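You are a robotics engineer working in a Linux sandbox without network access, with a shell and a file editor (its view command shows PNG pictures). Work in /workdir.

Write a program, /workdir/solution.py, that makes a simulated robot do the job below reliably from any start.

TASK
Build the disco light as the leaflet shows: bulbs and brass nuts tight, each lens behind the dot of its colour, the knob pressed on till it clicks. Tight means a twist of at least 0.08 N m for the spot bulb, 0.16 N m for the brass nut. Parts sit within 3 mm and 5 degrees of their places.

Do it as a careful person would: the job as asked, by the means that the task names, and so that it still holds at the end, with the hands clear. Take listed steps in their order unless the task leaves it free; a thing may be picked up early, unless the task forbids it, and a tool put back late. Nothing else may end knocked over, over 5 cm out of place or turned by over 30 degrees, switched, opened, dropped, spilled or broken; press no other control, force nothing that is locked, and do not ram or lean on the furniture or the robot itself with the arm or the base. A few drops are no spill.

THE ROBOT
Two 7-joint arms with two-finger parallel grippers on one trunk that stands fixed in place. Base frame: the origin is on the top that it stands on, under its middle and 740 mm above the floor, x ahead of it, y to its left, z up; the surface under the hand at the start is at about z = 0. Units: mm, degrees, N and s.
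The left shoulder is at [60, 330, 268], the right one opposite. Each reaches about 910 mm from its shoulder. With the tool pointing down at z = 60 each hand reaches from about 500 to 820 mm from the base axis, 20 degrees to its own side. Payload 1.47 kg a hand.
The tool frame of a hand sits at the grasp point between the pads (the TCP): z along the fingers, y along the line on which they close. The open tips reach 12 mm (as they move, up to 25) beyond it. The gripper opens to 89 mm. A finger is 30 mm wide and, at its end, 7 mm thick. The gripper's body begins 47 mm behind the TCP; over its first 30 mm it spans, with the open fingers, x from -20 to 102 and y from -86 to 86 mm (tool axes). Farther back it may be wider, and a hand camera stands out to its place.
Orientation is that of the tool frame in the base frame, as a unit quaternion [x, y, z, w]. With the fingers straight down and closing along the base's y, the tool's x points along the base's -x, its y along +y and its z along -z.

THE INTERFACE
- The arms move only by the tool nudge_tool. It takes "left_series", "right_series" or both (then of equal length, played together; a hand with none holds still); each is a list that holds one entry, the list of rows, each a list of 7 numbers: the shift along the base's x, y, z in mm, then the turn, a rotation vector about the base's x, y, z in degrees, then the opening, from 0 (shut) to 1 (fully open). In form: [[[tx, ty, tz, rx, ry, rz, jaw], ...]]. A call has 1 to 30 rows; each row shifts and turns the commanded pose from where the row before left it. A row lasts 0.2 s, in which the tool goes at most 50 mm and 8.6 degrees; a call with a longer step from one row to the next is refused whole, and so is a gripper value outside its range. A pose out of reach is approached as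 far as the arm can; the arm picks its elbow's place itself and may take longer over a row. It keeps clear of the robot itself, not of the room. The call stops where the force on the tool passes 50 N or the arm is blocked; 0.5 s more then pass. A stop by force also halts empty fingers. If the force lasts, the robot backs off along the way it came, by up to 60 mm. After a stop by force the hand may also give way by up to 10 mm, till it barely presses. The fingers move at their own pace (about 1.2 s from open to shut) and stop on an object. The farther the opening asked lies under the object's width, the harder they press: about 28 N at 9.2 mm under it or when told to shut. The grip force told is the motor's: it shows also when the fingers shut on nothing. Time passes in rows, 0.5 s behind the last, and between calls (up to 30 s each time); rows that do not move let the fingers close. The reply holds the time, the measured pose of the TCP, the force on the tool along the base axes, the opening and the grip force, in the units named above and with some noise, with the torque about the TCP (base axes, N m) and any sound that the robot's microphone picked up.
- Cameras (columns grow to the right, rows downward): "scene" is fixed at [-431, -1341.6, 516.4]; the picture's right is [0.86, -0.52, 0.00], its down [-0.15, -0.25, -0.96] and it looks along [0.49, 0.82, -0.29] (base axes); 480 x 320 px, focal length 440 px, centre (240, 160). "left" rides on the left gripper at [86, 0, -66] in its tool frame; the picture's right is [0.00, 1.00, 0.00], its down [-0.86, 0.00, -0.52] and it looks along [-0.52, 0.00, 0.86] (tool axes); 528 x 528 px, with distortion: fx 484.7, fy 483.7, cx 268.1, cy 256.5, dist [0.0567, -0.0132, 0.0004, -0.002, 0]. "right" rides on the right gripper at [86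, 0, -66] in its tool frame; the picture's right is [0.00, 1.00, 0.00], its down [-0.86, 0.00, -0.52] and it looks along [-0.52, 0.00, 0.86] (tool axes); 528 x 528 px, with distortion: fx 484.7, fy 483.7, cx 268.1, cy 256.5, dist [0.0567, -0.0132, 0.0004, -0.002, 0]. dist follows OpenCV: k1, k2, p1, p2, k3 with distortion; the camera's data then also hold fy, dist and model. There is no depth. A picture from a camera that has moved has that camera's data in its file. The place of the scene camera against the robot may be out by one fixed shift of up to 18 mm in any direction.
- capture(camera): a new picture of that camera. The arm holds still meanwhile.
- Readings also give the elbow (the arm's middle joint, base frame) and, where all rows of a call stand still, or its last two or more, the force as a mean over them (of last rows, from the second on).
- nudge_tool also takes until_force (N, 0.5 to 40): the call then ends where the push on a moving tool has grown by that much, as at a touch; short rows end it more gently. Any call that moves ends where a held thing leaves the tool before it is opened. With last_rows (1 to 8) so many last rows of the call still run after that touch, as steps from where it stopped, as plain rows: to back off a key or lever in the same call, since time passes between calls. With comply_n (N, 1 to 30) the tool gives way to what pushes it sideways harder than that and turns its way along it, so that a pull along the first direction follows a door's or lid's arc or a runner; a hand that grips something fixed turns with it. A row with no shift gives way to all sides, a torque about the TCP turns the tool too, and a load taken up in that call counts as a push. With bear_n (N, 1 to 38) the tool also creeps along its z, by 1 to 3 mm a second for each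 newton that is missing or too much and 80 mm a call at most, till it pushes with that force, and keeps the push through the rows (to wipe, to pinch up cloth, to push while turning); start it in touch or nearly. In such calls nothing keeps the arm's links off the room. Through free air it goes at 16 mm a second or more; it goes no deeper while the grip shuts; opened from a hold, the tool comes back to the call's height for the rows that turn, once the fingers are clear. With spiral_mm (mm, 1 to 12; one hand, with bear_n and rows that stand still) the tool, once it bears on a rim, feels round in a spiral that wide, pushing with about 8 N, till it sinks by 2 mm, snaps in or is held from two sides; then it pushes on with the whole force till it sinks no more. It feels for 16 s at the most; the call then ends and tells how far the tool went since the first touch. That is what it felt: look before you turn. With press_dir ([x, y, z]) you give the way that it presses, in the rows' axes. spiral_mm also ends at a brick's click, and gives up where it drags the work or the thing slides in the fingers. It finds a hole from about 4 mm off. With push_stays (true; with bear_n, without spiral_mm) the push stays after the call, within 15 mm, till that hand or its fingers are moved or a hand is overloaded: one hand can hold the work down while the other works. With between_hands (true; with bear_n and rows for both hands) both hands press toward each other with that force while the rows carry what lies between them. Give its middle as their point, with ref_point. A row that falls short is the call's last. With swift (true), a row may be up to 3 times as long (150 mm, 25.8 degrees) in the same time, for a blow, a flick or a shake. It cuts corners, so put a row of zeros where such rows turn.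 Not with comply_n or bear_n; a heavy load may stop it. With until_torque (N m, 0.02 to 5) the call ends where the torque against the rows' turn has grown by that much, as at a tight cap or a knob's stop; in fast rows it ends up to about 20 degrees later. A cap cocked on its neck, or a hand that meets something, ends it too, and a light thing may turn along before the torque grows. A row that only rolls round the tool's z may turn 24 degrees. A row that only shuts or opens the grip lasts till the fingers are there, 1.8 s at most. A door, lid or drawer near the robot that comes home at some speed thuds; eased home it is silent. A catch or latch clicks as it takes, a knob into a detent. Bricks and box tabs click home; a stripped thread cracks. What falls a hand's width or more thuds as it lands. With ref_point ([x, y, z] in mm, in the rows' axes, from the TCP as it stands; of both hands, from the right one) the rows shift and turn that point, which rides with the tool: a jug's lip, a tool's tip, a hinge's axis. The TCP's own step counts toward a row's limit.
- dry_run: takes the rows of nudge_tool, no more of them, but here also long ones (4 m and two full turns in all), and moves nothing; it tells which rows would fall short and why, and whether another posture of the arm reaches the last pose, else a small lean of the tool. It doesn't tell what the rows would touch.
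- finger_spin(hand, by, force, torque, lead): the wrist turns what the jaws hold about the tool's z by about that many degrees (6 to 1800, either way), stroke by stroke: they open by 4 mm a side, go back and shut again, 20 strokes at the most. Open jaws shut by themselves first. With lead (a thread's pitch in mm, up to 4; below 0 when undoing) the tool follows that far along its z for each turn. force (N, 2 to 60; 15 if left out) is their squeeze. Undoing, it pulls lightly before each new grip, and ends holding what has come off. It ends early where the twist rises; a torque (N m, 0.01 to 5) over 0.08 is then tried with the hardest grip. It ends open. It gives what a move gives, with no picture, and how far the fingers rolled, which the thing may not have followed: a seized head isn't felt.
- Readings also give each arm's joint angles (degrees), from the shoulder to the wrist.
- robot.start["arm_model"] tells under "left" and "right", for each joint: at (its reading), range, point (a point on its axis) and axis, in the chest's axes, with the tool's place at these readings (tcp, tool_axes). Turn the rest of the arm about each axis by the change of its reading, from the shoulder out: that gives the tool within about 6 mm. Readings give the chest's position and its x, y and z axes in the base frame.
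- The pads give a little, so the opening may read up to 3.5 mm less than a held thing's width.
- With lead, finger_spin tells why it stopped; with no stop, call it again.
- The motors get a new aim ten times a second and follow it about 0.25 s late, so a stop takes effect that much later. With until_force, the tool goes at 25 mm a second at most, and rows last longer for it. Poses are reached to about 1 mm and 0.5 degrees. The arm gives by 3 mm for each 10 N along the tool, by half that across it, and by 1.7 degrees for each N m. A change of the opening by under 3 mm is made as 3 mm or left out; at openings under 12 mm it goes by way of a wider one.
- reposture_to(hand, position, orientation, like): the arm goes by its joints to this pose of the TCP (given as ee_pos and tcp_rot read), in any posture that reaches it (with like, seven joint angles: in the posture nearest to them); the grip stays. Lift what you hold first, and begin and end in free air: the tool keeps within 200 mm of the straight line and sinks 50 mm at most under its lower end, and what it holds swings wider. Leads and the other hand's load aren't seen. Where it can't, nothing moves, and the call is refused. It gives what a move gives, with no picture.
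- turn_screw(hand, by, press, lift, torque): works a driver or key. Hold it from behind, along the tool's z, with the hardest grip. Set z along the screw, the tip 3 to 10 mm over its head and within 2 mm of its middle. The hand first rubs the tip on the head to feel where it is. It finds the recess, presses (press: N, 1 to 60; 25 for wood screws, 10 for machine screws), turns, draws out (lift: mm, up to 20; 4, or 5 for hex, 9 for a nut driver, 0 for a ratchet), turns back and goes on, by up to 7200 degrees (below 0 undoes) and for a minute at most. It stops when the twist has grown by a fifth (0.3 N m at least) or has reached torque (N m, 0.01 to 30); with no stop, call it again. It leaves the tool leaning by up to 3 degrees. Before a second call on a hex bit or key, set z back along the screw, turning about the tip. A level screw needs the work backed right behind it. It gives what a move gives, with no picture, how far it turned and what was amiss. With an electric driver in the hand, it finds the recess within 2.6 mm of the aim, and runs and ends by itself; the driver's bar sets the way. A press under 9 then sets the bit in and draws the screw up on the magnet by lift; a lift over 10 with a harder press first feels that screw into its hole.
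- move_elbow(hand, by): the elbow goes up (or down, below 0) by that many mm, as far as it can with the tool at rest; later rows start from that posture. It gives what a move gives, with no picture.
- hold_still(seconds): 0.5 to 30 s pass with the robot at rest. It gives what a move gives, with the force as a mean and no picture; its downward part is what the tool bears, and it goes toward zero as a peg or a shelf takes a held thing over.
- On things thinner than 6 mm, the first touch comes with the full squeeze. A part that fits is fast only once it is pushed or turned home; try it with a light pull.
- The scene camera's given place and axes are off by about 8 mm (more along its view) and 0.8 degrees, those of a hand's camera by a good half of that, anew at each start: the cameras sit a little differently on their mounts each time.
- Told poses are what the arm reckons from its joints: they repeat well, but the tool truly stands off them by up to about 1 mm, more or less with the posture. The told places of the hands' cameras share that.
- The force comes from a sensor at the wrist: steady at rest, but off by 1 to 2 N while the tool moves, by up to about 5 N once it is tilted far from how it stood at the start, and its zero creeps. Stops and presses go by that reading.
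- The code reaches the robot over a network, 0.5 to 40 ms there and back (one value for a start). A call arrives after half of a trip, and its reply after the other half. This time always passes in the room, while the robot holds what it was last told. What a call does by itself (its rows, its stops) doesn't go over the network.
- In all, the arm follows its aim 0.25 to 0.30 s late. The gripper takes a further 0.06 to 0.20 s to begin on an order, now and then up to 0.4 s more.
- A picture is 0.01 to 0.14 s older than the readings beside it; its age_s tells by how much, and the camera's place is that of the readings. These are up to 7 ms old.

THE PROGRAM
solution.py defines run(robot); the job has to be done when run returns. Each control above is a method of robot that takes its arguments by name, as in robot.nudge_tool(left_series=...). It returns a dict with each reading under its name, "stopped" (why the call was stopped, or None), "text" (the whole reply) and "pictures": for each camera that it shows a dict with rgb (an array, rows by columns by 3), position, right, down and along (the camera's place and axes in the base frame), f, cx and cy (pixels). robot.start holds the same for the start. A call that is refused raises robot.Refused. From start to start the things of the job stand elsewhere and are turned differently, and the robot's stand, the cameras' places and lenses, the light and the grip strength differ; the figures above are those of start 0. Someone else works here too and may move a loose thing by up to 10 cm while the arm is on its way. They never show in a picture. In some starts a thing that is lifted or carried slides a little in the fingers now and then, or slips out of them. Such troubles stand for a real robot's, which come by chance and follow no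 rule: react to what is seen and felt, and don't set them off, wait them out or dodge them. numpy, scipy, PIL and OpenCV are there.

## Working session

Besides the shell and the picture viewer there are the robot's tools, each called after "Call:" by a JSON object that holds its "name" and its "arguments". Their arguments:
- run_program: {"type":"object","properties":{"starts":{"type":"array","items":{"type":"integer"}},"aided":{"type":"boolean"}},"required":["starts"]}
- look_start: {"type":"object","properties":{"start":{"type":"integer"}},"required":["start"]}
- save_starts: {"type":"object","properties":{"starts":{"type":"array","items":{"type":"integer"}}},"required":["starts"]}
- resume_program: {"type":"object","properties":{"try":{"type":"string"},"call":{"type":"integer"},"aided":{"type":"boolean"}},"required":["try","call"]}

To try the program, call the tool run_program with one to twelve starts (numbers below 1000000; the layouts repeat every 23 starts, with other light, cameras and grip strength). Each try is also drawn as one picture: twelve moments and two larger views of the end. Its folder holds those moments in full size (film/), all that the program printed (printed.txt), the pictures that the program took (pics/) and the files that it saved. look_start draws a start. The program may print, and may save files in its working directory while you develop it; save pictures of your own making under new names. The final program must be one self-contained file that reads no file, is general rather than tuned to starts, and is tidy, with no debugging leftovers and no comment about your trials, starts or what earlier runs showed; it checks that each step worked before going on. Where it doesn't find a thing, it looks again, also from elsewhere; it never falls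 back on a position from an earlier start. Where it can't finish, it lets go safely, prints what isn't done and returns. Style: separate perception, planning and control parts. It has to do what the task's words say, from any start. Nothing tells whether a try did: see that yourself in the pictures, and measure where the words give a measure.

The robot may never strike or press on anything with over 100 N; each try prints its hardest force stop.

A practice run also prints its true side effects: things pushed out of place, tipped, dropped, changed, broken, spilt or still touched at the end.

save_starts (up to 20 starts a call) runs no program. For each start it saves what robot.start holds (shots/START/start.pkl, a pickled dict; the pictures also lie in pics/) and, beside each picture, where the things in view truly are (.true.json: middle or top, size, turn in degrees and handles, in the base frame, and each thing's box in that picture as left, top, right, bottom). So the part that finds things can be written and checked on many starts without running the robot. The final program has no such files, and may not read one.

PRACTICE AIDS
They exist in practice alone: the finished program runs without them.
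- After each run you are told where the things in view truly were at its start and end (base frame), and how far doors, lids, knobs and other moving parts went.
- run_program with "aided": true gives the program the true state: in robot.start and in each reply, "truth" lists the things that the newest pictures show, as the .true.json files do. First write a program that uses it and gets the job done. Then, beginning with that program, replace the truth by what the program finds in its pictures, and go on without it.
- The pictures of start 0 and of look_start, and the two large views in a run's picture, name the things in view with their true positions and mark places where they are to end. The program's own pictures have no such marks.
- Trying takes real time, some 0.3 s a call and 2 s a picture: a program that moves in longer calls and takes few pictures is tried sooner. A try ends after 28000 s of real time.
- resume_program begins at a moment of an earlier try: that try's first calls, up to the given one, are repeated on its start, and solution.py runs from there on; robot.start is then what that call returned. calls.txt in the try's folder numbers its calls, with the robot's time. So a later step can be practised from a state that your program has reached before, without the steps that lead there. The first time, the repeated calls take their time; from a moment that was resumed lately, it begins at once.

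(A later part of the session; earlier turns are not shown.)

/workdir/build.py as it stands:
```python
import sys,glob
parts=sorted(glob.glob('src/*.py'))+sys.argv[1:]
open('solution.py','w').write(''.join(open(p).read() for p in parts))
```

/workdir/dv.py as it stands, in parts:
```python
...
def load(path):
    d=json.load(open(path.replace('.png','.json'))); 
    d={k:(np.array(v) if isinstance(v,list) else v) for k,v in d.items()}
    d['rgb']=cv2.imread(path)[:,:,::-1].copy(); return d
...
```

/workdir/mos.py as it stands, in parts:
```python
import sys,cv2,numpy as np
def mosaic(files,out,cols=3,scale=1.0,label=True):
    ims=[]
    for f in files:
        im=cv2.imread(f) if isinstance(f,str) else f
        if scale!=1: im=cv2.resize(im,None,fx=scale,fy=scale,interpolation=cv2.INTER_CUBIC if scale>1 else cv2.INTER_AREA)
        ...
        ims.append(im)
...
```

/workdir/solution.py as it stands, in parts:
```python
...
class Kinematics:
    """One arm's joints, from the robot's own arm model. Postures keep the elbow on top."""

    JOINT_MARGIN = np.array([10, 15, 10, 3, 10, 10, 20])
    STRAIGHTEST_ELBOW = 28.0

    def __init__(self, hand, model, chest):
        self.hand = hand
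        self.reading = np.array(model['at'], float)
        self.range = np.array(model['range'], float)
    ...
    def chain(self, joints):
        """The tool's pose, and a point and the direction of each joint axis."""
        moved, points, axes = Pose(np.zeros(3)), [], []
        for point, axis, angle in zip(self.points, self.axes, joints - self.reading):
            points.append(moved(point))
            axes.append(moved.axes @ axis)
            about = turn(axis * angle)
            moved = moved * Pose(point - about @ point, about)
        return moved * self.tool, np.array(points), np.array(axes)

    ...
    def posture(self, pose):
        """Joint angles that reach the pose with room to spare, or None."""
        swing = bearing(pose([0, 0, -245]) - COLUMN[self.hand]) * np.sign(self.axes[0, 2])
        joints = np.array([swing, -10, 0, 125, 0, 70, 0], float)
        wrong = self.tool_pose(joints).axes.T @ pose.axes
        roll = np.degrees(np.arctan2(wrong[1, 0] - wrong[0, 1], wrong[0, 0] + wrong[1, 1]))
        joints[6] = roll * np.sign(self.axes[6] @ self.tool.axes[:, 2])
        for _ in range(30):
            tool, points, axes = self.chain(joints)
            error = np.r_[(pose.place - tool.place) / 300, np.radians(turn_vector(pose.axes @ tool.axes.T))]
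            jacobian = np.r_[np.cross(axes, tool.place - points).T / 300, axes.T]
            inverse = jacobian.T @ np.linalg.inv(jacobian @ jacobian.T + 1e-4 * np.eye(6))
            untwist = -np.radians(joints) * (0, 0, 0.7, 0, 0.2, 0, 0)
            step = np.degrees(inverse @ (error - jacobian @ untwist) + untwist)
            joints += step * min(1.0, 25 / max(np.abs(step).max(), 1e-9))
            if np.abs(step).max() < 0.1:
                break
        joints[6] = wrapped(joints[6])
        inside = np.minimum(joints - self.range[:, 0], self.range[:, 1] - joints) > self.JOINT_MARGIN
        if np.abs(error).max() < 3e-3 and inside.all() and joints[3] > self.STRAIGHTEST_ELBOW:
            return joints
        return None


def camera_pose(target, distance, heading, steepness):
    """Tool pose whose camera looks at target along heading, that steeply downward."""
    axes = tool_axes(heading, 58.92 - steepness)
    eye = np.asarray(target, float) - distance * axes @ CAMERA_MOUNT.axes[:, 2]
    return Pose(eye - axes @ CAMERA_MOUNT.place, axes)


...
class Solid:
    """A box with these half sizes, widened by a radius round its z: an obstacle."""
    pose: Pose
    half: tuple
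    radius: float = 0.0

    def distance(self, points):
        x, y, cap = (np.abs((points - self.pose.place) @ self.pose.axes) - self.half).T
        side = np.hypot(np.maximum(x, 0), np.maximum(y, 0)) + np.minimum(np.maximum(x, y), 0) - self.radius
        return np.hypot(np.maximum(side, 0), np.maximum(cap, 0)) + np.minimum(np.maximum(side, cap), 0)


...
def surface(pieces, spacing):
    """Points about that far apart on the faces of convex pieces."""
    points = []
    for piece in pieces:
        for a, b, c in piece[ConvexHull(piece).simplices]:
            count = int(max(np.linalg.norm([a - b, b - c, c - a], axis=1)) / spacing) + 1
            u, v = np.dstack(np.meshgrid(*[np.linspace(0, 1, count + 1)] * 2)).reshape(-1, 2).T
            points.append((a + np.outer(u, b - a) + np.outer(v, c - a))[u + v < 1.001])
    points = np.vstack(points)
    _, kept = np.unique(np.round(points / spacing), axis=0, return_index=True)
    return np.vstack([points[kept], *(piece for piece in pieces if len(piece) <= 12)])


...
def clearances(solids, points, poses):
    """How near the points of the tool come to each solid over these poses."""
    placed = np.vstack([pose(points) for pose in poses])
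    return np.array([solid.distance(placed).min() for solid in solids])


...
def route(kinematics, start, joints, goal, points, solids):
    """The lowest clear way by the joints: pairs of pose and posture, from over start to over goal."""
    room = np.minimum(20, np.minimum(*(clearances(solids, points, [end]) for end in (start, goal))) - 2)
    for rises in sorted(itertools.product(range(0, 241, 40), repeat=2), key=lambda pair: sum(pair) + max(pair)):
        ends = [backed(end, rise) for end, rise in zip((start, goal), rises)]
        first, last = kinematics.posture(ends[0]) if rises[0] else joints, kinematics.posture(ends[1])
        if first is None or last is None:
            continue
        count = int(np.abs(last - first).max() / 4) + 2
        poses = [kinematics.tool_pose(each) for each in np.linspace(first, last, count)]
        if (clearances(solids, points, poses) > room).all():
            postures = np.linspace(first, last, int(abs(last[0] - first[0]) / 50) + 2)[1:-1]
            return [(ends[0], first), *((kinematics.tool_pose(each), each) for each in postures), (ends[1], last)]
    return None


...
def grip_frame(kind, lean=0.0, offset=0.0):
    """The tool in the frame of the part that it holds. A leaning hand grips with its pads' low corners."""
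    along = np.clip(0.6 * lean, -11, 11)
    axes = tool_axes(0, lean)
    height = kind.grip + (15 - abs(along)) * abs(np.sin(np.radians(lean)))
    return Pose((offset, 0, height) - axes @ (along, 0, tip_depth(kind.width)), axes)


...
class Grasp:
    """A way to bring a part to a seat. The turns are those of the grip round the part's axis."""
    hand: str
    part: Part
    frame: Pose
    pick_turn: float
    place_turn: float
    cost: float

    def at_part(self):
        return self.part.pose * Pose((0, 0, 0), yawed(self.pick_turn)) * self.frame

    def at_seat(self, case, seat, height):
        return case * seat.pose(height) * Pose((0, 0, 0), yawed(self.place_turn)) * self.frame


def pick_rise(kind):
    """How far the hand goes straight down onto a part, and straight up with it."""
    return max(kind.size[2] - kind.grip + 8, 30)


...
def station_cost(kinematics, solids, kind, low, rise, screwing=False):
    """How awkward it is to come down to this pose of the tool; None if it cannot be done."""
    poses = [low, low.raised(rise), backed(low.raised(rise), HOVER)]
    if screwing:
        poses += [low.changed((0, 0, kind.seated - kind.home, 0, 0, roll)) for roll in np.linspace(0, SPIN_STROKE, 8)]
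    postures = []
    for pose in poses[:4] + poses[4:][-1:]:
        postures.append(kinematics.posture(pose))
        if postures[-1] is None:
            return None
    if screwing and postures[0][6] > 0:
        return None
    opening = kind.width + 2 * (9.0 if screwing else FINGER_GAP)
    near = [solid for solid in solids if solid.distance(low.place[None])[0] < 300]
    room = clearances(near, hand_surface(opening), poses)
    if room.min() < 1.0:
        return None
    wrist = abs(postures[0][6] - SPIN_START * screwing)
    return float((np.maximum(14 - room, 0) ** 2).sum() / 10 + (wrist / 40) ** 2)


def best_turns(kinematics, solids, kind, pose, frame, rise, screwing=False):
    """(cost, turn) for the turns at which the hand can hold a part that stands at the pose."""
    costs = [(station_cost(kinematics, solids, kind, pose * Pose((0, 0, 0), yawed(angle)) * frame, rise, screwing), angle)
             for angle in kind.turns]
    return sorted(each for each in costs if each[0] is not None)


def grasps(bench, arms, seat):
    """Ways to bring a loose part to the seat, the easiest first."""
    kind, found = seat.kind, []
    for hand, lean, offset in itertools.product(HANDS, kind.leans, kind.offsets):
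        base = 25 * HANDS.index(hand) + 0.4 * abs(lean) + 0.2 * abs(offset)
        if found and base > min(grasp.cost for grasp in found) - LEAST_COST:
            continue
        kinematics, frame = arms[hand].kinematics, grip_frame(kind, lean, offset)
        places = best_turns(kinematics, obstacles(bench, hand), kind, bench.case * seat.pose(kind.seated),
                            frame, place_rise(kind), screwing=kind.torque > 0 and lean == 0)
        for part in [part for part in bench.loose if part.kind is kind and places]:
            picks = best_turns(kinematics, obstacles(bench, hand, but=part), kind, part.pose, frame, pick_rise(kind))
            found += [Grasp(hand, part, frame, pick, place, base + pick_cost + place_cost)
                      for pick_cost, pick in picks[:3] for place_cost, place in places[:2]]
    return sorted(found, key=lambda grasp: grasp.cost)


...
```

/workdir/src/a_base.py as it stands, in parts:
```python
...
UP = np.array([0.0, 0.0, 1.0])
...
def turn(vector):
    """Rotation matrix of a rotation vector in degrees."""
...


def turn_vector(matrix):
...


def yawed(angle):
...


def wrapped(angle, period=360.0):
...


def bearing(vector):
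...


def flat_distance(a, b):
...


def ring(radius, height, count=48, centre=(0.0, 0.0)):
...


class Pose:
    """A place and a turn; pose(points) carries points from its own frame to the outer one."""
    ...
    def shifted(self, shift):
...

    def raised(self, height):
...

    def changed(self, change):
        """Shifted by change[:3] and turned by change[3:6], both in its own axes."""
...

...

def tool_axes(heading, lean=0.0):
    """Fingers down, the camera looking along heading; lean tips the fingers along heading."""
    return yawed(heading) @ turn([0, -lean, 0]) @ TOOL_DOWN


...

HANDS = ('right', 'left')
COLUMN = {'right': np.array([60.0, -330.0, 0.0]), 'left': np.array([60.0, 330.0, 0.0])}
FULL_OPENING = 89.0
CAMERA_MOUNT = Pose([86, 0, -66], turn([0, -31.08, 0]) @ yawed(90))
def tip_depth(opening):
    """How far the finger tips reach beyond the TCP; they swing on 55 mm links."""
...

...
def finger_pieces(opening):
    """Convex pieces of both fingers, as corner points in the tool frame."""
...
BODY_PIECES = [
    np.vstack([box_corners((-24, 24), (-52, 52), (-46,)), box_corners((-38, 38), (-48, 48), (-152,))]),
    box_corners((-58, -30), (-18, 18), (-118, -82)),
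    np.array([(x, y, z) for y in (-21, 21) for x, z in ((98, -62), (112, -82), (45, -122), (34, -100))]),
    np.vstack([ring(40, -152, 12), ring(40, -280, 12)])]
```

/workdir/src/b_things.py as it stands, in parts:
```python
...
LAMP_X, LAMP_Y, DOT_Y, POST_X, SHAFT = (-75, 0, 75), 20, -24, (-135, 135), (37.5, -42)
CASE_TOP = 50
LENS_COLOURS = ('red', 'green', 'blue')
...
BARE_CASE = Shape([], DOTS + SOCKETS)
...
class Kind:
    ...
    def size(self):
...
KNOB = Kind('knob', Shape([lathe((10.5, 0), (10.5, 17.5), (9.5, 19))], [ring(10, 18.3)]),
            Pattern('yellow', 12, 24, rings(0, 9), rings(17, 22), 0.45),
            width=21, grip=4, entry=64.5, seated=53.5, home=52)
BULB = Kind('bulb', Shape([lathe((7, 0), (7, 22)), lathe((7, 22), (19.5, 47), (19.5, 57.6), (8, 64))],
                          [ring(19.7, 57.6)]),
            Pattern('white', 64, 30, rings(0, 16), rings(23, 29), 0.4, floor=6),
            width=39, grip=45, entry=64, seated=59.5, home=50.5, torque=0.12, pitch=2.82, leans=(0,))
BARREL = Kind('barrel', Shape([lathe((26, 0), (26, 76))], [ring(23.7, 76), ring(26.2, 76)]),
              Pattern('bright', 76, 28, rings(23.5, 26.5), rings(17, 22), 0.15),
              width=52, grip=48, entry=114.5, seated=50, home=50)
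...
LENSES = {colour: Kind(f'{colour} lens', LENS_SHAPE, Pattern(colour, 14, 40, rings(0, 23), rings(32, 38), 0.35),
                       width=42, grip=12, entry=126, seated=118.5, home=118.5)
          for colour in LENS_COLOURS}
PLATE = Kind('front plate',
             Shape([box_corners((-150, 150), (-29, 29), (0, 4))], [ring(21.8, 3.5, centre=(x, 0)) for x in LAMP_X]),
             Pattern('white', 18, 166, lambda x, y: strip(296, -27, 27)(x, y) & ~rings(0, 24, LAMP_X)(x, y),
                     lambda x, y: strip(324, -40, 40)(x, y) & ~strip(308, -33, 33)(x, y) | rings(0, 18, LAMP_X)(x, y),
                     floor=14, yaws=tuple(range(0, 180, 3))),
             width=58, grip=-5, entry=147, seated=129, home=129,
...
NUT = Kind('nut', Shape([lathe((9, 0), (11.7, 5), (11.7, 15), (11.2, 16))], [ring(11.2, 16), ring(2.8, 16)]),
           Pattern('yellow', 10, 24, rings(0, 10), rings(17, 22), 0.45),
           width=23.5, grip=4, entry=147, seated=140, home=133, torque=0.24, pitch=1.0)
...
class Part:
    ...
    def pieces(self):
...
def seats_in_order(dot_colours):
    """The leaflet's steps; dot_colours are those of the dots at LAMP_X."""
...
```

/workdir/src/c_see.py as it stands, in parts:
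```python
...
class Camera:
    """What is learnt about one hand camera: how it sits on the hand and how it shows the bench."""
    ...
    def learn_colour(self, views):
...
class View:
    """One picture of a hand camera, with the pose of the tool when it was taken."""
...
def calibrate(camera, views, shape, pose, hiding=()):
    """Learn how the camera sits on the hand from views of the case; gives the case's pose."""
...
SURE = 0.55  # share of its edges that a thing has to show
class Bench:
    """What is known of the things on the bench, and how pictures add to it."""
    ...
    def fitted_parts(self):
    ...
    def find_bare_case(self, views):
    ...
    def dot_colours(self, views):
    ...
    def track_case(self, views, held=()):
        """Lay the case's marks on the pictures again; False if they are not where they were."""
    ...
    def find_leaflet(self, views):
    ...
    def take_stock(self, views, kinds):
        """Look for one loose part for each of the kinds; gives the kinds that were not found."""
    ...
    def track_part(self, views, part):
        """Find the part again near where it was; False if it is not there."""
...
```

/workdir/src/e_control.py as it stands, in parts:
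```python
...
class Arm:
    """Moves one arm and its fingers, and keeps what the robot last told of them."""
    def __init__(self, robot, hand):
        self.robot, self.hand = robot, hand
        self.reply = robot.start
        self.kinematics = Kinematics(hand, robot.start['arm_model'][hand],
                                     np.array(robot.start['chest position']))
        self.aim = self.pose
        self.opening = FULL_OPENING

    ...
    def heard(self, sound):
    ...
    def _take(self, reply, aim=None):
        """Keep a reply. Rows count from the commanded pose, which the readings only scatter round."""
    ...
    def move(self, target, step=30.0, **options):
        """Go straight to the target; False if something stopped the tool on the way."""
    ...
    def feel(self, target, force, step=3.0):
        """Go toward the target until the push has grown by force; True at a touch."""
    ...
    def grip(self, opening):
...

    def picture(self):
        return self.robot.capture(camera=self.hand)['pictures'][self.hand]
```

View /workdir/v/a.png

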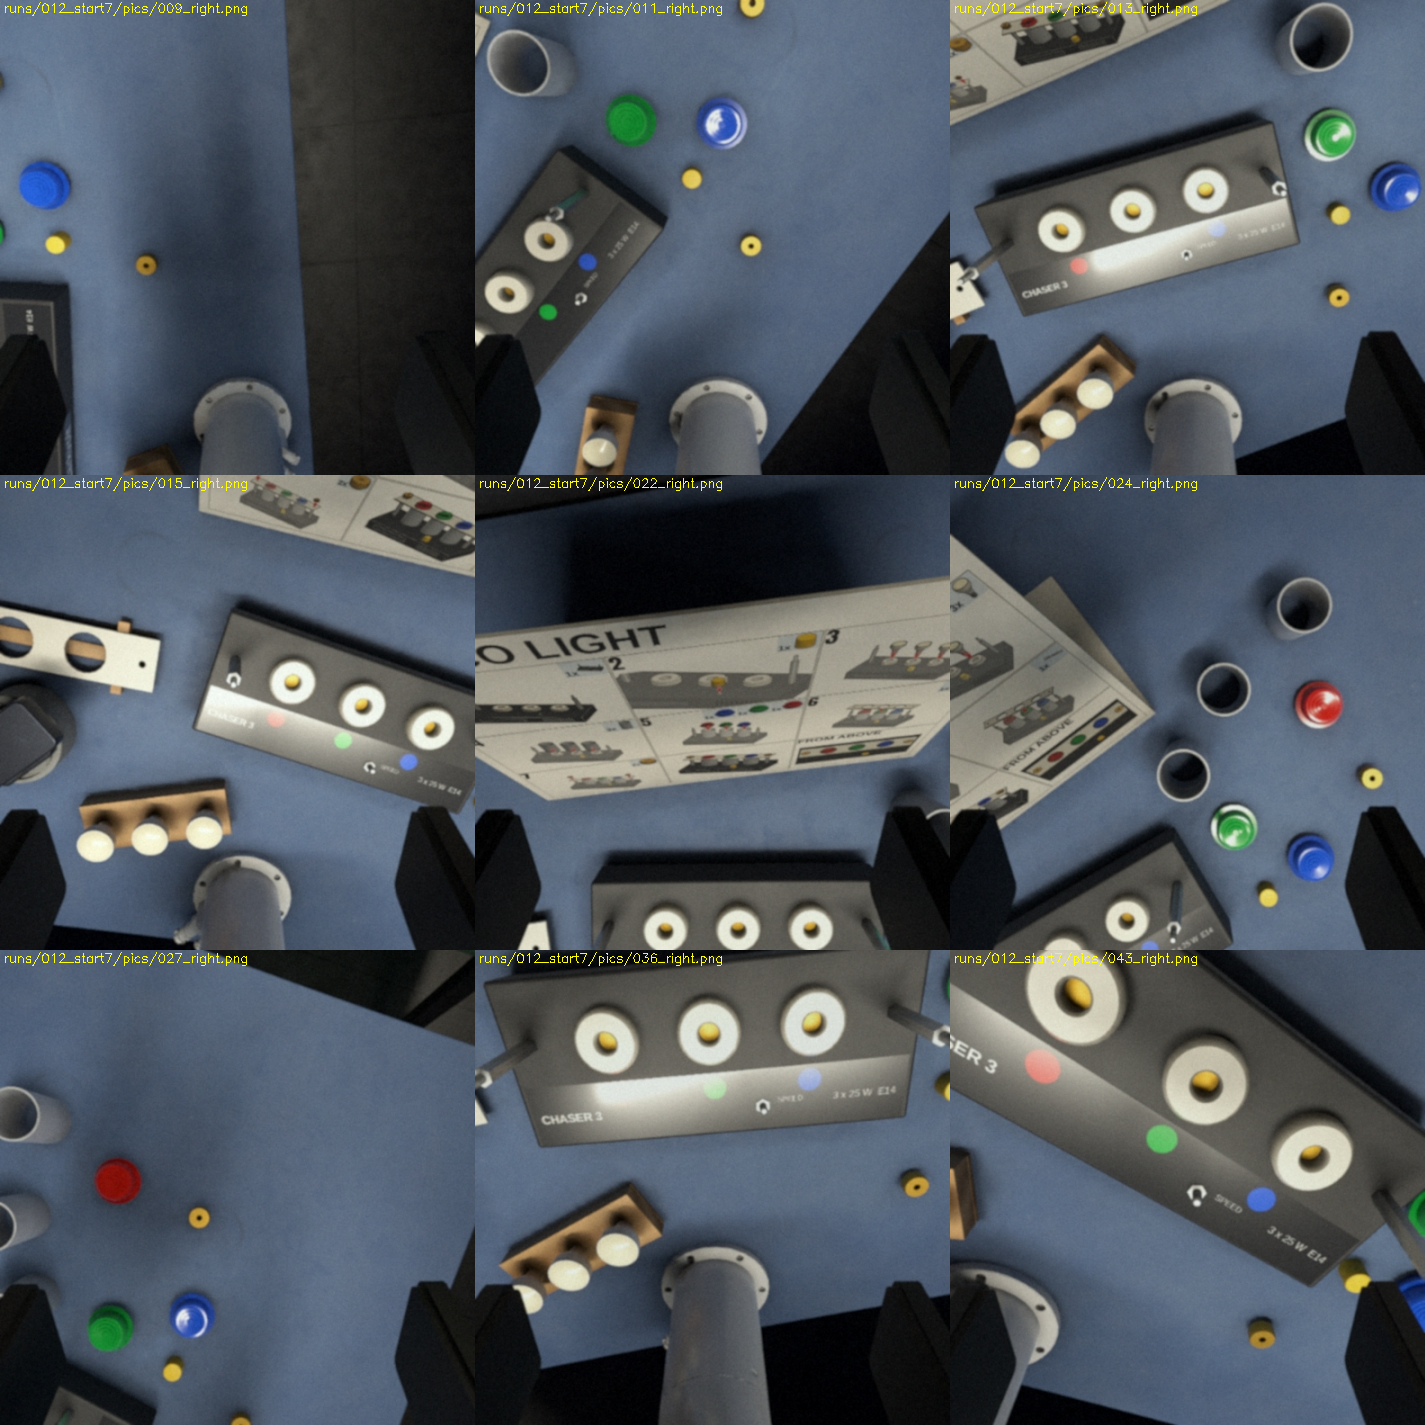

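```bash
cd /workdir && df -h . | tail -1 && cp -r src src_ctx2 && python3 - <<'EOF'
import re
def sub(path, old, new, count=1):
    s=open(path).read()
    assert old in s, (path, old)
    open(path,'w').write(s.replace(old,new,count))
sub('src/a_base.py',"""HANDS = ('right', 'left')
COLUMN = {'right': np.array([60.0, -330.0, 0.0]), 'left': np.array([60.0, 330.0, 0.0])}
""","""COLUMN, LEFT_COLUMN = np.array([60.0, -330.0, 0.0]), np.array([60.0, 330.0, 0.0])  # where the arms stand
""")
sub('src/b_things.py',", pitch=2.82, leans=(0,))",", pitch=2.82)")
EOF
cat > src/d_kin.py <<'EOF'

# ======================================================================================
# Planning
# ======================================================================================


class Kinematics:
    """One arm's joints, from the robot's own arm model. Postures keep the elbow on top."""

    JOINT_MARGIN = np.array([10, 25, 10, 0.8, 10, 10, 12])
    STRAIGHTEST_ELBOW = 28.0

    def __init__(self, model, chest):
        self.reading = np.array(model['at'], float)
        self.range = np.array(model['range'], float)
        self.points = np.array(model['point'], float) + chest
        self.axes = np.array(model['axis'], float)
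        self.axes /= np.linalg.norm(self.axes, axis=1, keepdims=True)
        self.tool = Pose(np.array(model['tcp']) + chest,
                         Rotation.from_matrix(np.array(model['tool_axes']).T).as_matrix())

    def chain(self, joints):
        """The tool's pose, and a point and the direction of each joint axis."""
        moved, points, axes = Pose(np.zeros(3)), [], []
        for point, axis, angle in zip(self.points, self.axes, joints - self.reading):
            points.append(moved(point))
            axes.append(moved.axes @ axis)
            about = turn(axis * angle)
            moved = moved * Pose(point - about @ point, about)
        return moved * self.tool, np.array(points), np.array(axes)

    def tool_pose(self, joints):
        return self.chain(joints)[0]

    def posture(self, pose):
        """Joint angles that reach the pose with room to spare, or None."""
        swing = bearing(pose([0, 0, -245]) - self.points[0]) * np.sign(self.axes[0, 2])
        joints = np.array([swing, -10, 0, 125, 0, 70, 0], float)
        wrong = self.tool_pose(joints).axes.T @ pose.axes
        roll = np.degrees(np.arctan2(wrong[1, 0] - wrong[0, 1], wrong[0, 0] + wrong[1, 1]))
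        joints[6] = roll * np.sign(self.axes[6] @ self.tool.axes[:, 2])
        for _ in range(30):
            tool, points, axes = self.chain(joints)
            error = np.r_[(pose.place - tool.place) / 300, np.radians(turn_vector(pose.axes @ tool.axes.T))]
            jacobian = np.r_[np.cross(axes, tool.place - points).T / 300, axes.T]
            inverse = jacobian.T @ np.linalg.inv(jacobian @ jacobian.T + 1e-4 * np.eye(6))
            untwist = -np.radians(joints) * (0, 0, 0.7, 0, 0.2, 0, 0)
            step = np.degrees(inverse @ (error - jacobian @ untwist) + untwist)
            joints += step * min(1.0, 25 / max(np.abs(step).max(), 1e-9))
            if np.abs(step).max() < 0.1:
                break
        joints[6] = wrapped(joints[6])
        inside = np.minimum(joints - self.range[:, 0], self.range[:, 1] - joints) > self.JOINT_MARGIN
        if np.abs(error).max() < 3e-3 and inside.all() and joints[3] > self.STRAIGHTEST_ELBOW:
            return joints
        return None


# ---- Where to look from ----

ABOVE_ALL = 400.0  # a height at which the hands pass over everything on the bench
LEFT_PARKED = Pose(LEFT_COLUMN + yawed(10) @ (180, 0, 430), tool_axes(190))
RIGHT_PARKED = Pose(COLUMN + yawed(-85) @ (330, 0, ABOVE_ALL), tool_axes(95))


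def camera_pose(target, distance, heading, steepness):
    """Tool pose whose camera looks at target along heading, that steeply downward."""
    axes = tool_axes(heading, 58.92 - steepness)
    eye = np.asarray(target, float) - distance * axes @ CAMERA_MOUNT.axes[:, 2]
    return Pose(eye - axes @ CAMERA_MOUNT.place, axes)


def survey_poses(shift=0):
    """Poses whose pictures together cover the bench within reach."""
    near = [(swing + shift, 250, 500, 72) for swing in (-85, -50, -15, 20, 55, 90)]
    far = [(swing + shift, 520, 500, 86) for swing in (65, 35, 5, -25, -55)]
    return [camera_pose(COLUMN + yawed(swing) @ (radius, 0, 0), distance, swing + 180, steepness)
            for swing, radius, distance, steepness in near + far]


def over(spot, height, roll=0):
    """Fingers down over the spot, or as near to it as the arm comfortably gets."""
    swing = bearing(spot - COLUMN)
    radius = np.clip(flat_distance(spot, COLUMN), 250, 570)
    return Pose(COLUMN + yawed(swing) @ (radius, 0, height), tool_axes(swing + 180 + roll))


def calibration_poses(case):
    return ([over(case((along, 0, 0)), 320, roll) for along, roll in ((-80, -110), (80, 0), (-40, 110))]
            + [over(case.place, 215, roll) for roll in (120, 40, -40, -120)])


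# ---- Keeping clear ----

@dataclass
class Solid:
    """A box with these half sizes, widened by a radius round its z: an obstacle."""
    pose: Pose
    half: tuple
    radius: float = 0.0

    def distance(self, points):
        x, y, cap = (np.abs((points - self.pose.place) @ self.pose.axes) - self.half).T
        side = np.hypot(np.maximum(x, 0), np.maximum(y, 0)) + np.minimum(np.maximum(x, y), 0) - self.radius
        return np.hypot(np.maximum(side, 0), np.maximum(cap, 0)) + np.minimum(np.maximum(side, cap), 0)


def pillar(place, radius, top, bottom=-50.0):
    return Solid(Pose((*place[:2], (top + bottom) / 2)), (0, 0, (top - bottom) / 2), radius)


BENCH_AND_ROBOT = [
    Solid(Pose((0, 0, -100)), (2000, 2000, 100)),
    pillar((0, 0), 50, 80), Solid(Pose((-30, 0, 90)), (96, 29, 12)),
    Solid(Pose((-22, 0, 100), turn((0, -13, 0))) * Pose((0, 0, 350)), (24, 17, 350)),
    pillar(COLUMN, 62, 330, 160),
    Solid(Pose(LEFT_COLUMN + 400 * UP, yawed(LEFT_PARKED.yaw)), (0, 62, 200), 75),
    pillar(LEFT_PARKED.place, 115, 700, LEFT_PARKED.place[2] - 25),
    *(pillar(column, radius, top) for column in (COLUMN, LEFT_COLUMN) for radius, top in ((48, 160), (65, 14)))]


def part_solids(part):
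    solids = []
    for piece in part.kind.shape.pieces:
        middle, half = (piece.max(axis=0) + piece.min(axis=0)) / 2, np.ptp(piece, axis=0) / 2
        radius = half[0] * (part.kind is not PLATE)
        solids.append(Solid(part.pose * Pose(middle), half - (radius, radius, 0), radius))
    return solids


def obstacles(bench, but=None):
    """Everything that the working hand has to keep clear of."""
    solids = BENCH_AND_ROBOT + [pillar(hole, 36, 26) for hole in bench.bulb_holes]
    if bench.leaflet:
        solids.append(Solid(bench.leaflet * Pose((0, 0, 0), turn((-27, 0, 0))) * Pose((0, 48, 150)), (214, 52, 152)))
    if bench.case:
        solids.append(Solid(bench.case, (155, 65, CASE_TOP)))
        solids += [pillar(bench.case((x, LAMP_Y, 0)), 23, 64) for x in LAMP_X]
        solids += [pillar(bench.case((x, LAMP_Y, 0)), radius, top)
                   for x in POST_X for radius, top in ((6, 129), (3, 147))]
        solids += [solid for part in bench.loose + bench.fitted_parts() if part is not but
                   for solid in part_solids(part)]
    return solids


def surface(pieces, spacing):
    """Points about that far apart on the faces of convex pieces."""
    points = []
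    for piece in pieces:
        for a, b, c in piece[ConvexHull(piece).simplices]:
            count = int(max(np.linalg.norm([a - b, b - c, c - a], axis=1)) / spacing) + 1
            u, v = np.dstack(np.meshgrid(*[np.linspace(0, 1, count + 1)] * 2)).reshape(-1, 2).T
            points.append((a + np.outer(u, b - a) + np.outer(v, c - a))[u + v < 1.001])
    points = np.vstack(points)
    _, kept = np.unique(np.round(points / spacing), axis=0, return_index=True)
    return np.vstack([points[kept], *(piece for piece in pieces if len(piece) <= 12)])


@lru_cache(maxsize=None)
def hand_surface(opening):
    return np.vstack([surface(finger_pieces(opening), 6), surface(BODY_PIECES, 14)])


@lru_cache(maxsize=None)
def part_surface(kind):
    return surface(kind.shape.pieces, 8)


def clearances(solids, points, poses):
    """How near the points of the tool come to each solid over these poses."""
    placed = np.vstack([pose(points) for pose in poses])
    return np.array([solid.distance(placed).min() for solid in solids])


def backed(pose, distance):
    return pose.changed((0, 0, -distance, 0, 0, 0))


def route(kinematics, start, joints, goal, points, solids):
    """The lowest clear way by the joints: pairs of pose and posture, from over start to over goal."""
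    room = np.minimum(25, np.minimum(*(clearances(solids, points, [end]) for end in (start, goal))) - 2)
    for rises in sorted(itertools.product(range(0, 241, 40), repeat=2), key=lambda pair: sum(pair) + max(pair)):
        ends = [backed(end, rise) for end, rise in zip((start, goal), rises)]
        first, last = kinematics.posture(ends[0]) if rises[0] else joints, kinematics.posture(ends[1])
        if first is None or last is None:
            continue
        count = int(np.abs(last - first).max() / 3) + 4
        poses = [kinematics.tool_pose(each) for each in np.linspace(first, last, count)[1:-1]]
        if (clearances(solids, points, poses) > room).all():
            postures = np.linspace(first, last, int(abs(last[0] - first[0]) / 50) + 2)[1:-1]
            return [(ends[0], first), *((kinematics.tool_pose(each), each) for each in postures), (ends[1], last)]
    return None


# ---- Grasps ----

FINGER_GAP = 7.0  # between an open finger and the part
HOVER = 85.0  # how far back the hand looks and travels
SPIN_START, SPIN_STROKE = -80.0, 170.0  # the wrist's angles while it screws


def grip_frame(kind, lean=0.0, offset=0.0):
    """The tool in the frame of the part that it holds. A leaning hand grips with its pads' low corners."""
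    along = np.clip(0.6 * lean, -11, 11)
    axes = tool_axes(0, lean)
    height = kind.grip + (15 - abs(along)) * abs(np.sin(np.radians(lean)))
    return Pose((offset, 0, height) - axes @ (along, 0, tip_depth(kind.width)), axes)


def press_frame(kind, lean):
    """The tool in the frame of a part on whose top its shut finger tips stand."""
    axes = tool_axes(0, lean)
    return Pose(kind.size[2] * UP - axes @ (14 * np.sign(lean), 0, tip_depth(0)), axes)


def spun(angle):
    return Pose((0, 0, 0), yawed(angle))


@dataclass
class Grasp:
    """A way to bring a part to a seat. The turns are those of the grip round the part's axis."""
    part: Part
    lean: float
    frame: Pose
    pick_turn: float
    place_turn: float
    cost: float

    def at_part(self):
        return self.part.pose * spun(self.pick_turn) * self.frame


def pick_rise(kind):
    """How far the hand goes straight down onto a part, and straight up with it."""
    return max(kind.size[2] - kind.grip + 8, 30)


def place_rise(kind):
    return kind.entry - kind.seated + 8


def station_cost(kinematics, solids, kind, low, rise, screwing=False):
    """How awkward it is to come down to this pose of the tool; None if it cannot be done."""
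    poses = [low, low.raised(rise), backed(low.raised(rise), HOVER)]
    if screwing:
        poses += [low.changed((0, 0, kind.seated - kind.home, 0, 0, roll)) for roll in np.linspace(0, SPIN_STROKE, 8)]
    postures = []
    for pose in poses[:4] + poses[4:][-1:]:
        postures.append(kinematics.posture(pose))
        if postures[-1] is None:
            return None
    if screwing and postures[0][6] > 0:
        return None
    opening = kind.width + 2 * (9.0 if screwing else FINGER_GAP)
    near = [solid for solid in solids if solid.distance(low.place[None])[0] < 300]
    room = clearances(near, hand_surface(opening), poses)
    if room.min() < 1.0:
        return None
    wrist = abs(postures[0][6] - SPIN_START * screwing)
    folded = max(max(posture[3] for posture in postures) - 175, 0)
    return float((np.maximum(14 - room, 0) ** 2).sum() / 10 + (wrist / 50) ** 2 + folded ** 2)


def best_turns(kinematics, solids, kind, pose, frame, rise, screwing=False):
    """(cost, turn) for the turns at which the hand can hold a part that stands at the pose."""
    costs = [(station_cost(kinematics, solids, kind, pose * spun(angle) * frame, rise, screwing), angle)
             for angle in kind.turns]
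    return sorted(each for each in costs if each[0] is not None)


def grasps(bench, kinematics, seat):
    """Ways to bring a loose part to the seat, the easiest first."""
    kind, found = seat.kind, []
    for lean, offset in itertools.product(kind.leans, kind.offsets):
        base = (0.4 * abs(lean) + 20 * (kind is BULB and lean != 0)) + 0.2 * abs(offset)
        if found and base > min(grasp.cost for grasp in found):
            continue
        frame = grip_frame(kind, lean, offset)
        places = best_turns(kinematics, obstacles(bench), kind, bench.case * seat.pose(kind.seated),
                            frame, place_rise(kind), screwing=kind is BULB and not lean)
        for part in [part for part in bench.loose if part.kind is kind and places]:
            picks = best_turns(kinematics, obstacles(bench, but=part), kind, part.pose, frame, pick_rise(kind))
            found += [Grasp(part, lean, frame, pick, place, base + pick_cost + place_cost)
                      for pick_cost, pick in picks[:3] for place_cost, place in places[:2]]
    return sorted(found, key=lambda grasp: grasp.cost)


def screwing_pose(bench, kinematics, seat):
    """The tool's pose, in the case's frame, in which it begins to screw down the part on this seat."""
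    kind, frame = seat.kind, grip_frame(seat.kind)
    turns = best_turns(kinematics, obstacles(bench), kind, bench.case * seat.pose(kind.seated), frame,
                       pick_rise(kind), screwing=True)
    return seat.pose(kind.seated) * spun(turns[0][1]) * frame if turns else None
EOF
python3 - <<'EOF'
def sub(path, old, new, count=1):
    s=open(path).read()
    assert old in s, (path, old)
    open(path,'w').write(s.replace(old,new,count))
sub('/workdir/src/e_control.py',"""Kinematics(hand, robot.start['arm_model'][hand],
                                     np.array(robot.start['chest position']))""","""Kinematics(robot.start['arm_model'][hand], np.array(robot.start['chest position']))""")
sub('/workdir/src/e_control.py',"""    def picture(self):""","""    def spin(self, degrees, torque, pitch):
        \"\"\"Screw what stands between the fingers; gives how far they rolled and whether it came tight.\"\"\"
        self._take(self.robot.finger_spin(hand=self.hand, by=degrees, force=15, torque=torque, lead=pitch))
        self.opening = self.width
        return self.reply.get('fingers rolled', 0), 'rose to the torque' in str(self.reply['stopped'])

    def picture(self):""")
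EOF
cat > t6.py <<'EOF'
exec(open('dev.py').read())
# planning check over all layouts, from the true places
import json
NAMES={'speed knob':KNOB,'brass nut':NUT,'spot bulb':BULB,'lamp barrel':BARREL,'front plate':PLATE,**{c+' lens':LENSES[c] for c in LENS_COLOURS}}
def things(s):
    T={}
    for k in (s,s+23):
        for f in glob.glob(f'shots/{k}/pics/*.true.json'):
            for t in json.load(open(f))['things']: T[t['name'],round(t['centre'][0]/10),round(t['centre'][1]/10)]=t
    return list(T.values())
def world(s):
    st=pickle.load(open(f'shots/{s}/start.pkl','rb')); K=Kinematics(st['arm_model']['right'],np.array(st['chest position']))
    b=Bench()
    for t in things(s):
        p=Pose([*t['centre'][:2],0],yawed(t['yaw']))
        if 'case' in t['name']: b.case=p
        elif t['name']=='leaflet': b.leaflet=p*Pose([0,-96,0])
        elif t['name'] in NAMES:
            k=NAMES[t['name']]; b.loose.append(Part(k,Pose(p.place+(0,0,k.pattern.floor),p.axes if k is PLATE else None)))
    b.bulb_holes=[p.pose.place for p in b.loose if p.kind is BULB]
    return b,K
if __name__=='__main__':
  for s in map(int,sys.argv[1:]):
    b,K=world(s); out=[]; t0=time.time()
    for seat in seats_in_order(LENS_COLOURS):
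        if not any(p.kind is seat.kind for p in b.loose): out.append(seat.kind.name[:4]+':?')
        else:
            G=grasps(b,K,seat)
            if not G: out.append(seat.kind.name[:4]+':NONE'); b.loose.remove([p for p in b.loose if p.kind is seat.kind][0])
            else:
                g=G[0]; b.loose.remove(g.part)
                out.append(f"{seat.kind.name[:4]}:{g.cost:.0f}"+(f"/{g.lean:.0f}" if g.lean else '')+(f"@{g.frame.place[0]:.0f}" if seat.kind is PLATE else ''))
        if seat.kind.torque and screwing_pose(b,K,seat) is None: out[-1]+='!NOSPIN'
        b.fitted[seat]=seat.pose(seat.kind.home)
    print(s,' '.join(out),f'{time.time()-t0:.0f}s',flush=True)
EOF
export OMP_NUM_THREADS=1; (python3 t6.py 0 7 11 17 19 > /tmp/a.txt 2>&1 &) ; python3 t6.py 12 13 22 16 18; sleep 5; cat /tmp/a.txt
```

```text
/dev/vda        252G  1.7G   80G   3% /
12 knob:12 bulb:25/10 bulb:28/20 bulb:33/20 barr:0 barr:1 barr:1 blue:5 gree:5 red :5 fron:12@0 nut:10 nut:9 26s
13 knob:21/20 bulb:28/20 bulb:31/27 bulb:28/20 barr:0 barr:0 barr:1 blue:5 gree:5 red :5 fron:11@0 nut:10 nut:9 28s
22 knob:31/35 bulb:24/10 bulb:0 bulb:11 barr:4/10 barr:0 barr:0 blue:8/10 gree:5 red :5 fron:5@0 nut:18/20 nut:18/20 27s
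16 knob:21/20 bulb:24/10 bulb:0 bulb:11 barr:4/10 barr:0 barr:1 blue:5 gree:5 red :5 fron:5@0 nut:16/10 nut:19/20 25s
18 knob:49/20 bulb:10 bulb:? bulb:? barr:1 barr:0 barr:0 blue:5 gree:6 red :5 fron:6@0 nut:9 nut:14/10 16s
0 knob:30/35 bulb:10 bulb:1 bulb:? barr:1 barr:0 barr:0 blue:5 gree:5 red :5 fron:6@0 nut:14/10 nut:18/20 19s
7 knob:12 bulb:24/10 bulb:28/20 bulb:28/20 barr:0 barr:1 barr:1 blue:5 gree:5 red :5 fron:22@-55 nut:10 nut:9 22s
11 knob:12 bulb:24/10 bulb:29/20 bulb:31/27 barr:0 barr:0 barr:1 blue:5 gree:5 red :5 fron:13@0 nut:10 nut:9 26s
17 knob:49/35 bulb:10 bulb:0 bulb:10 barr:1 barr:1 barr:0 blue:5 gree:5 red :5 fron:6@0 nut:14/10 nut:21/27 20s
19 knob:42/20 bulb:10 bulb:0 bulb:? barr:1 barr:0 barr:0 blue:5 gree:6 red :5 fron:6@0 nut:9 nut:21/27 24s
```

```bash
cd /workdir && cat > src/f_job.py <<'EOF'


# ======================================================================================
# The job
# ======================================================================================

SQUEEZE = 11.0  # how far under a part's width the fingers are sent
TOUCH = 5.0
NEAR_MISSES = [np.zeros(3)] + [spot for radius, count in ((0.9, 6), (1.8, 8)) for spot in ring(radius, 0, count)]


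class Setback(Exception):
    """A step did not work out."""


def need(success, trouble):
    if not success:
        raise Setback(trouble)


class Builder:
    """Does the leaflet's steps with the right arm; the left one only gets out of the way."""

    def __init__(self, robot):
        self.arm, self.left_arm = Arm(robot, 'right'), Arm(robot, 'left')
        self.camera, self.bench = Camera(), Bench()
        self.seats = []
        self.held = None  # the part in the fingers, with its pose in the tool's frame

    # ---- Getting about and looking ----

    def travel(self, goal):
        arm, points = self.arm, hand_surface(round(self.arm.width))
        if self.held:
            points = np.vstack([points, self.held.pose(part_surface(self.held.kind))])
        way = route(arm.kinematics, arm.aim, arm.joints, goal, points, obstacles(self.bench))
        need(way, 'there is no clear way')
        need(arm.move(way[0][0]) and all(arm.swing(*stage) for stage in way[1:]) and arm.move(goal),
             'the arm was stopped on its way')

    def look(self):
        return View(self.arm.picture(), self.arm.pose.place, self.arm.width, self.camera)

    def look_from(self, poses):
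        views = []
        for pose in poses:
            self.travel(pose)
            views.append(self.look())
        return views

    def make_room(self):
        for arm in (self.arm, self.left_arm):
            need(arm.move(Pose((*arm.aim.place[:2], ABOVE_ALL), arm.aim.axes)), 'a hand could not rise')
        left = self.left_arm
        for joints in np.linspace(left.joints, left.kinematics.posture(LEFT_PARKED), 3)[1:]:
            need(left.swing(left.kinematics.tool_pose(joints), joints), 'the left arm could not draw in')

    def get_to_know_the_bench(self):
        bench = self.bench
        views = self.look_from(survey_poses())
        self.camera.learn_colour(views)
        need(bench.find_bare_case(views), 'the case is not to be seen')
        views += self.look_from(calibration_poses(bench.case))
        bench.case, support = calibrate(self.camera, views, BARE_CASE, bench.case)
        need(support > SURE, 'the case does not look as it should')
        need(bench.find_leaflet(views), 'the leaflet is not to be seen')
        self.seats = seats_in_order(bench.dot_colours(views))
        missing = bench.take_stock(views, [seat.kind for seat in self.seats])
        need(not missing, 'not found: ' + ', '.join(kind.name for kind in missing))

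    # ---- Fetching a part ----

    def plan(self, seat):
        found = grasps(self.bench, self.arm.kinematics, seat)
        need(found, f'the {seat.kind.name} cannot be reached')
        return found[0]

    def still_there(self, part, views):
        before = part.pose.place
        need(self.bench.track_part(views, part), f'the {part.kind.name} is not where it was')
        return flat_distance(before, part.pose.place) < 4

    def pick(self, grasp):
        """Take the part; False if it had been moved."""
        arm, part, kind = self.arm, grasp.part, grasp.part.kind
        rise, views = pick_rise(kind), []
        arm.grip(kind.width + 2 * FINGER_GAP)
        self.travel(backed(grasp.at_part().raised(rise), HOVER))
        views.append(self.look())
        if not self.still_there(part, views):
            return False
        need(arm.move(grasp.at_part().raised(rise)), 'the hand was stopped')
        views.append(self.look())
        taken = self.still_there(part, views[1:]) and not arm.feel(grasp.at_part(), TOUCH, step=5)
        if taken:
            arm.grip(kind.width - SQUEEZE)
            taken = abs(arm.width - kind.width) < 3
        if taken:
            place = (arm.pose.inverse() * part.pose).place * (1, 0, 1)
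            self.held = Part(kind, Pose(place, grasp.frame.axes.T))
            self.bench.loose.remove(part)
            self.look()
        else:
            arm.grip(kind.width + 2 * FINGER_GAP)
        self.withdraw(rise)
        return taken

    def withdraw(self, rise):
        above = self.arm.aim.raised(rise)
        need(self.arm.move(above) and self.arm.move(backed(above, HOVER)), 'the hand was stopped')

    # ---- Fitting it ----

    def put_on(self, seat, grasp):
        arm, bench, kind = self.arm, self.bench, seat.kind

        def tool_at(height):
            return bench.case * seat.pose(height) * spun(grasp.place_turn) * self.held.pose.inverse()

        clear = kind.entry + 8
        self.travel(backed(tool_at(clear), HOVER))
        views = [self.look()]
        need(arm.move(tool_at(clear)), 'the hand was stopped')
        views.append(self.look())
        bench.track_case(views[1:], [(arm.pose * self.held.pose)(piece) for piece in kind.shape.pieces])
        for miss in NEAR_MISSES:
            arm.move(tool_at(kind.entry + 3).shifted(miss))
            arm.feel(tool_at(kind.seated - 4).shifted(miss), TOUCH, step=2)
            if (arm.pose * self.held.pose).place[2] < kind.seated + 1.5:
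                return
            arm.move(arm.aim.raised(kind.entry + 3 - (arm.pose * self.held.pose).place[2]))
        raise Setback(f'the {kind.name} does not go on')

    def let_go(self, seat):
        self.arm.grip(seat.kind.width + 2 * FINGER_GAP)
        self.held = None
        self.look()
        self.withdraw(place_rise(seat.kind))

    def press_knob(self, seat, grasp):
        arm = self.arm
        top = self.bench.case * seat.pose(KNOB.seated) * spun(grasp.place_turn) * press_frame(KNOB, grasp.lean)
        arm.grip(0)
        arm.move(top.raised(8))
        arm.feel(top.raised(-16), 28, step=1)
        clicked = arm.heard('snap')
        self.withdraw(15)
        need(clicked, 'the knob did not click')

    def screw_down(self, seat):
        arm, kind = self.arm, seat.kind
        rolled, due = 0.0, 360 * (kind.seated - kind.home) / kind.pitch
        for _ in range(4):
            more, tight = arm.spin(1800, kind.torque, kind.pitch)
            rolled += more
            if tight:
                break
        self.held = None
        self.withdraw(pick_rise(kind))
        need(tight and rolled > 0.7 * due, f'the {kind.name} did not come tight')

    def fit_part(self, seat):
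        arm, bench, kind = self.arm, self.bench, seat.kind
        for _ in range(4):
            grasp = self.plan(seat)
            if self.pick(grasp):
                break
        need(self.held, f'the {kind.name} could not be taken')
        self.look()
        self.put_on(seat, grasp)
        if kind is not BULB or grasp.lean:
            self.let_go(seat)
            if kind.torque:
                start = screwing_pose(bench, arm.kinematics, seat)
                need(start, f'the {kind.name} cannot be turned')
                above = (bench.case * start).raised(pick_rise(kind))
                self.travel(backed(above, HOVER))
                arm.move(above)
                self.look()
                need(not arm.feel(bench.case * start, TOUCH, step=5), 'the fingers met something')
        if kind.torque:
            self.screw_down(seat)
        if kind is KNOB:
            self.press_knob(seat, grasp)
        bench.fitted[seat] = seat.pose(kind.home)
        self.look()

    def build(self):
        self.make_room()
        self.get_to_know_the_bench()
        for seat in self.seats:
            self.fit_part(seat)
        self.travel(RIGHT_PARKED)


def run(robot):
    try:
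        Builder(robot).build()
    except Setback as setback:
        print('Not done:', setback)
EOF
cat > dev_log.py <<'EOF'


# ---- dev logging ----
import pickle, time, traceback, sys
np.set_printoptions(precision=2,suppress=True,linewidth=200)
LOG=[]; CALLS=[]; BUILDER=[None]
TRUE_NAME={'knob':'speed knob','bulb':'spot bulb','barrel':'lamp barrel','nut':'brass nut'}
def _stack():
    return '>'.join(f.name for f in traceback.extract_stack() if f.filename==__file__ and f.name not in('run','_run','build','_stack','call','_rows','_look','<genexpr>','<listcomp>','picture'))
class Spy:
    def __init__(s,r): s.r=r; s.start=r.start; s.Refused=r.Refused; s.n=0; s.truth=None
    def __getattr__(s,name):
        def call(**kw):
            try: rep=getattr(s.r,name)(**kw)
            except s.r.Refused as e:
                s.n+=1; CALLS.append(f'{s.n} {name} {_stack()} REFUSED {e} {kw}'); print(CALLS[-1][:400]); raise
            s.n+=1
            if name=='capture':
                s.truth=rep.get('truth'); CALLS.append(f'{s.n} capture {_stack()}')
            else:
                h='left' if kw.get('hand')=='left' or 'left_series' in kw else 'right'
                ex={k:v for k,v in rep.items() if k in('heard','fingers rolled','strokes')}
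                CALLS.append(f"{s.n} t={rep['t']} {name[:5]} {_stack()} p={rep[h+'_ee_pos']} F={rep[h+'_ft_force']} w={rep[h+'_gripper_width']} g={rep[h+'_grasp_force']} q={np.round(rep[h+'_joint angles']).astype(int).tolist()} {ex or ''} {rep['stopped'] or ''}")
                if (rep['stopped'] and 'changed by as much' not in rep['stopped'] and 'rose to the torque' not in rep['stopped']) or (rep.get('heard') and rep.get('heard')!='snap'): print('!',CALLS[-1])
            return rep
        return call
_look0=Builder.look
def _look(self):
    v=_look0(self); b=self.bench; BUILDER[0]=self
    P=lambda p: None if p is None else (p.place,p.axes)
    v.n=self.arm.robot.n
    LOG.append(dict(n=v.n,tag=_stack(),p=self.arm.pose.place,R=self.arm.pose.axes,w=self.arm.width,truth=self.arm.robot.truth,mount=P(self.camera.mount),colour=self.camera.bench_colour,
        case=P(b.case),leaflet=P(b.leaflet),held=self.held and (self.held.kind.name,P(self.held.pose)),loose=[(p.kind.name,P(p.pose)) for p in b.loose],fitted=[(s.kind.name,s.x,s.y,P(p)) for s,p in b.fitted.items()]))
    return v
Builder.look=_look
_fit0=Builder.fit_part
def _fit_part(self,seat):
    print(f'-- {seat.kind.name} x={seat.x} call {self.arm.robot.n} t={self.arm.reply["t"]} cpu={time.process_time():.0f}')
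    return _fit0(self,seat)
Builder.fit_part=_fit_part
_plan0=Builder.plan
def _plan(self,seat):
    g=_plan0(self,seat); print(f'   plan {g.part.pose.place[:2]} lean {g.lean} cost {g.cost:.0f}'); return g
Builder.plan=_plan
_init0=Setback.__init__
def _init(self,*a):
    _init0(self,*a); print('   SETBACK',a,_stack(),'call',BUILDER[0] and BUILDER[0].arm.robot.n)
Setback.__init__=_init
_run=run
def run(robot):
    try: _run(Spy(robot))
    finally:
        pickle.dump(LOG,open('log.pkl','wb')); open('spy.txt','w').write('\n'.join(CALLS)+'\n')
EOF
python3 build.py dev_log.py && python3 -c "import solution" && cat runs/012_start7/pics/043_right.json | head -c 900; sed -n 40,45p runs/012_start7/calls.txt
```

```text
{"position": [332.0, -106.5, 282.1], "right": [0.9413, -0.3376, 0.0007], "down": [-0.2893, -0.8057, 0.5169], "along": [-0.1739, -0.4868, -0.856], "f": 484.7, "cx": 268.1, "cy": 256.5, "fy": 483.7, "dist": [0.0567, -0.0132, 0.0004, -0.002, 0], "model": "radial", "age_s": 0.04}40 44.7 s capture
41 47.8 s reposture_to
```

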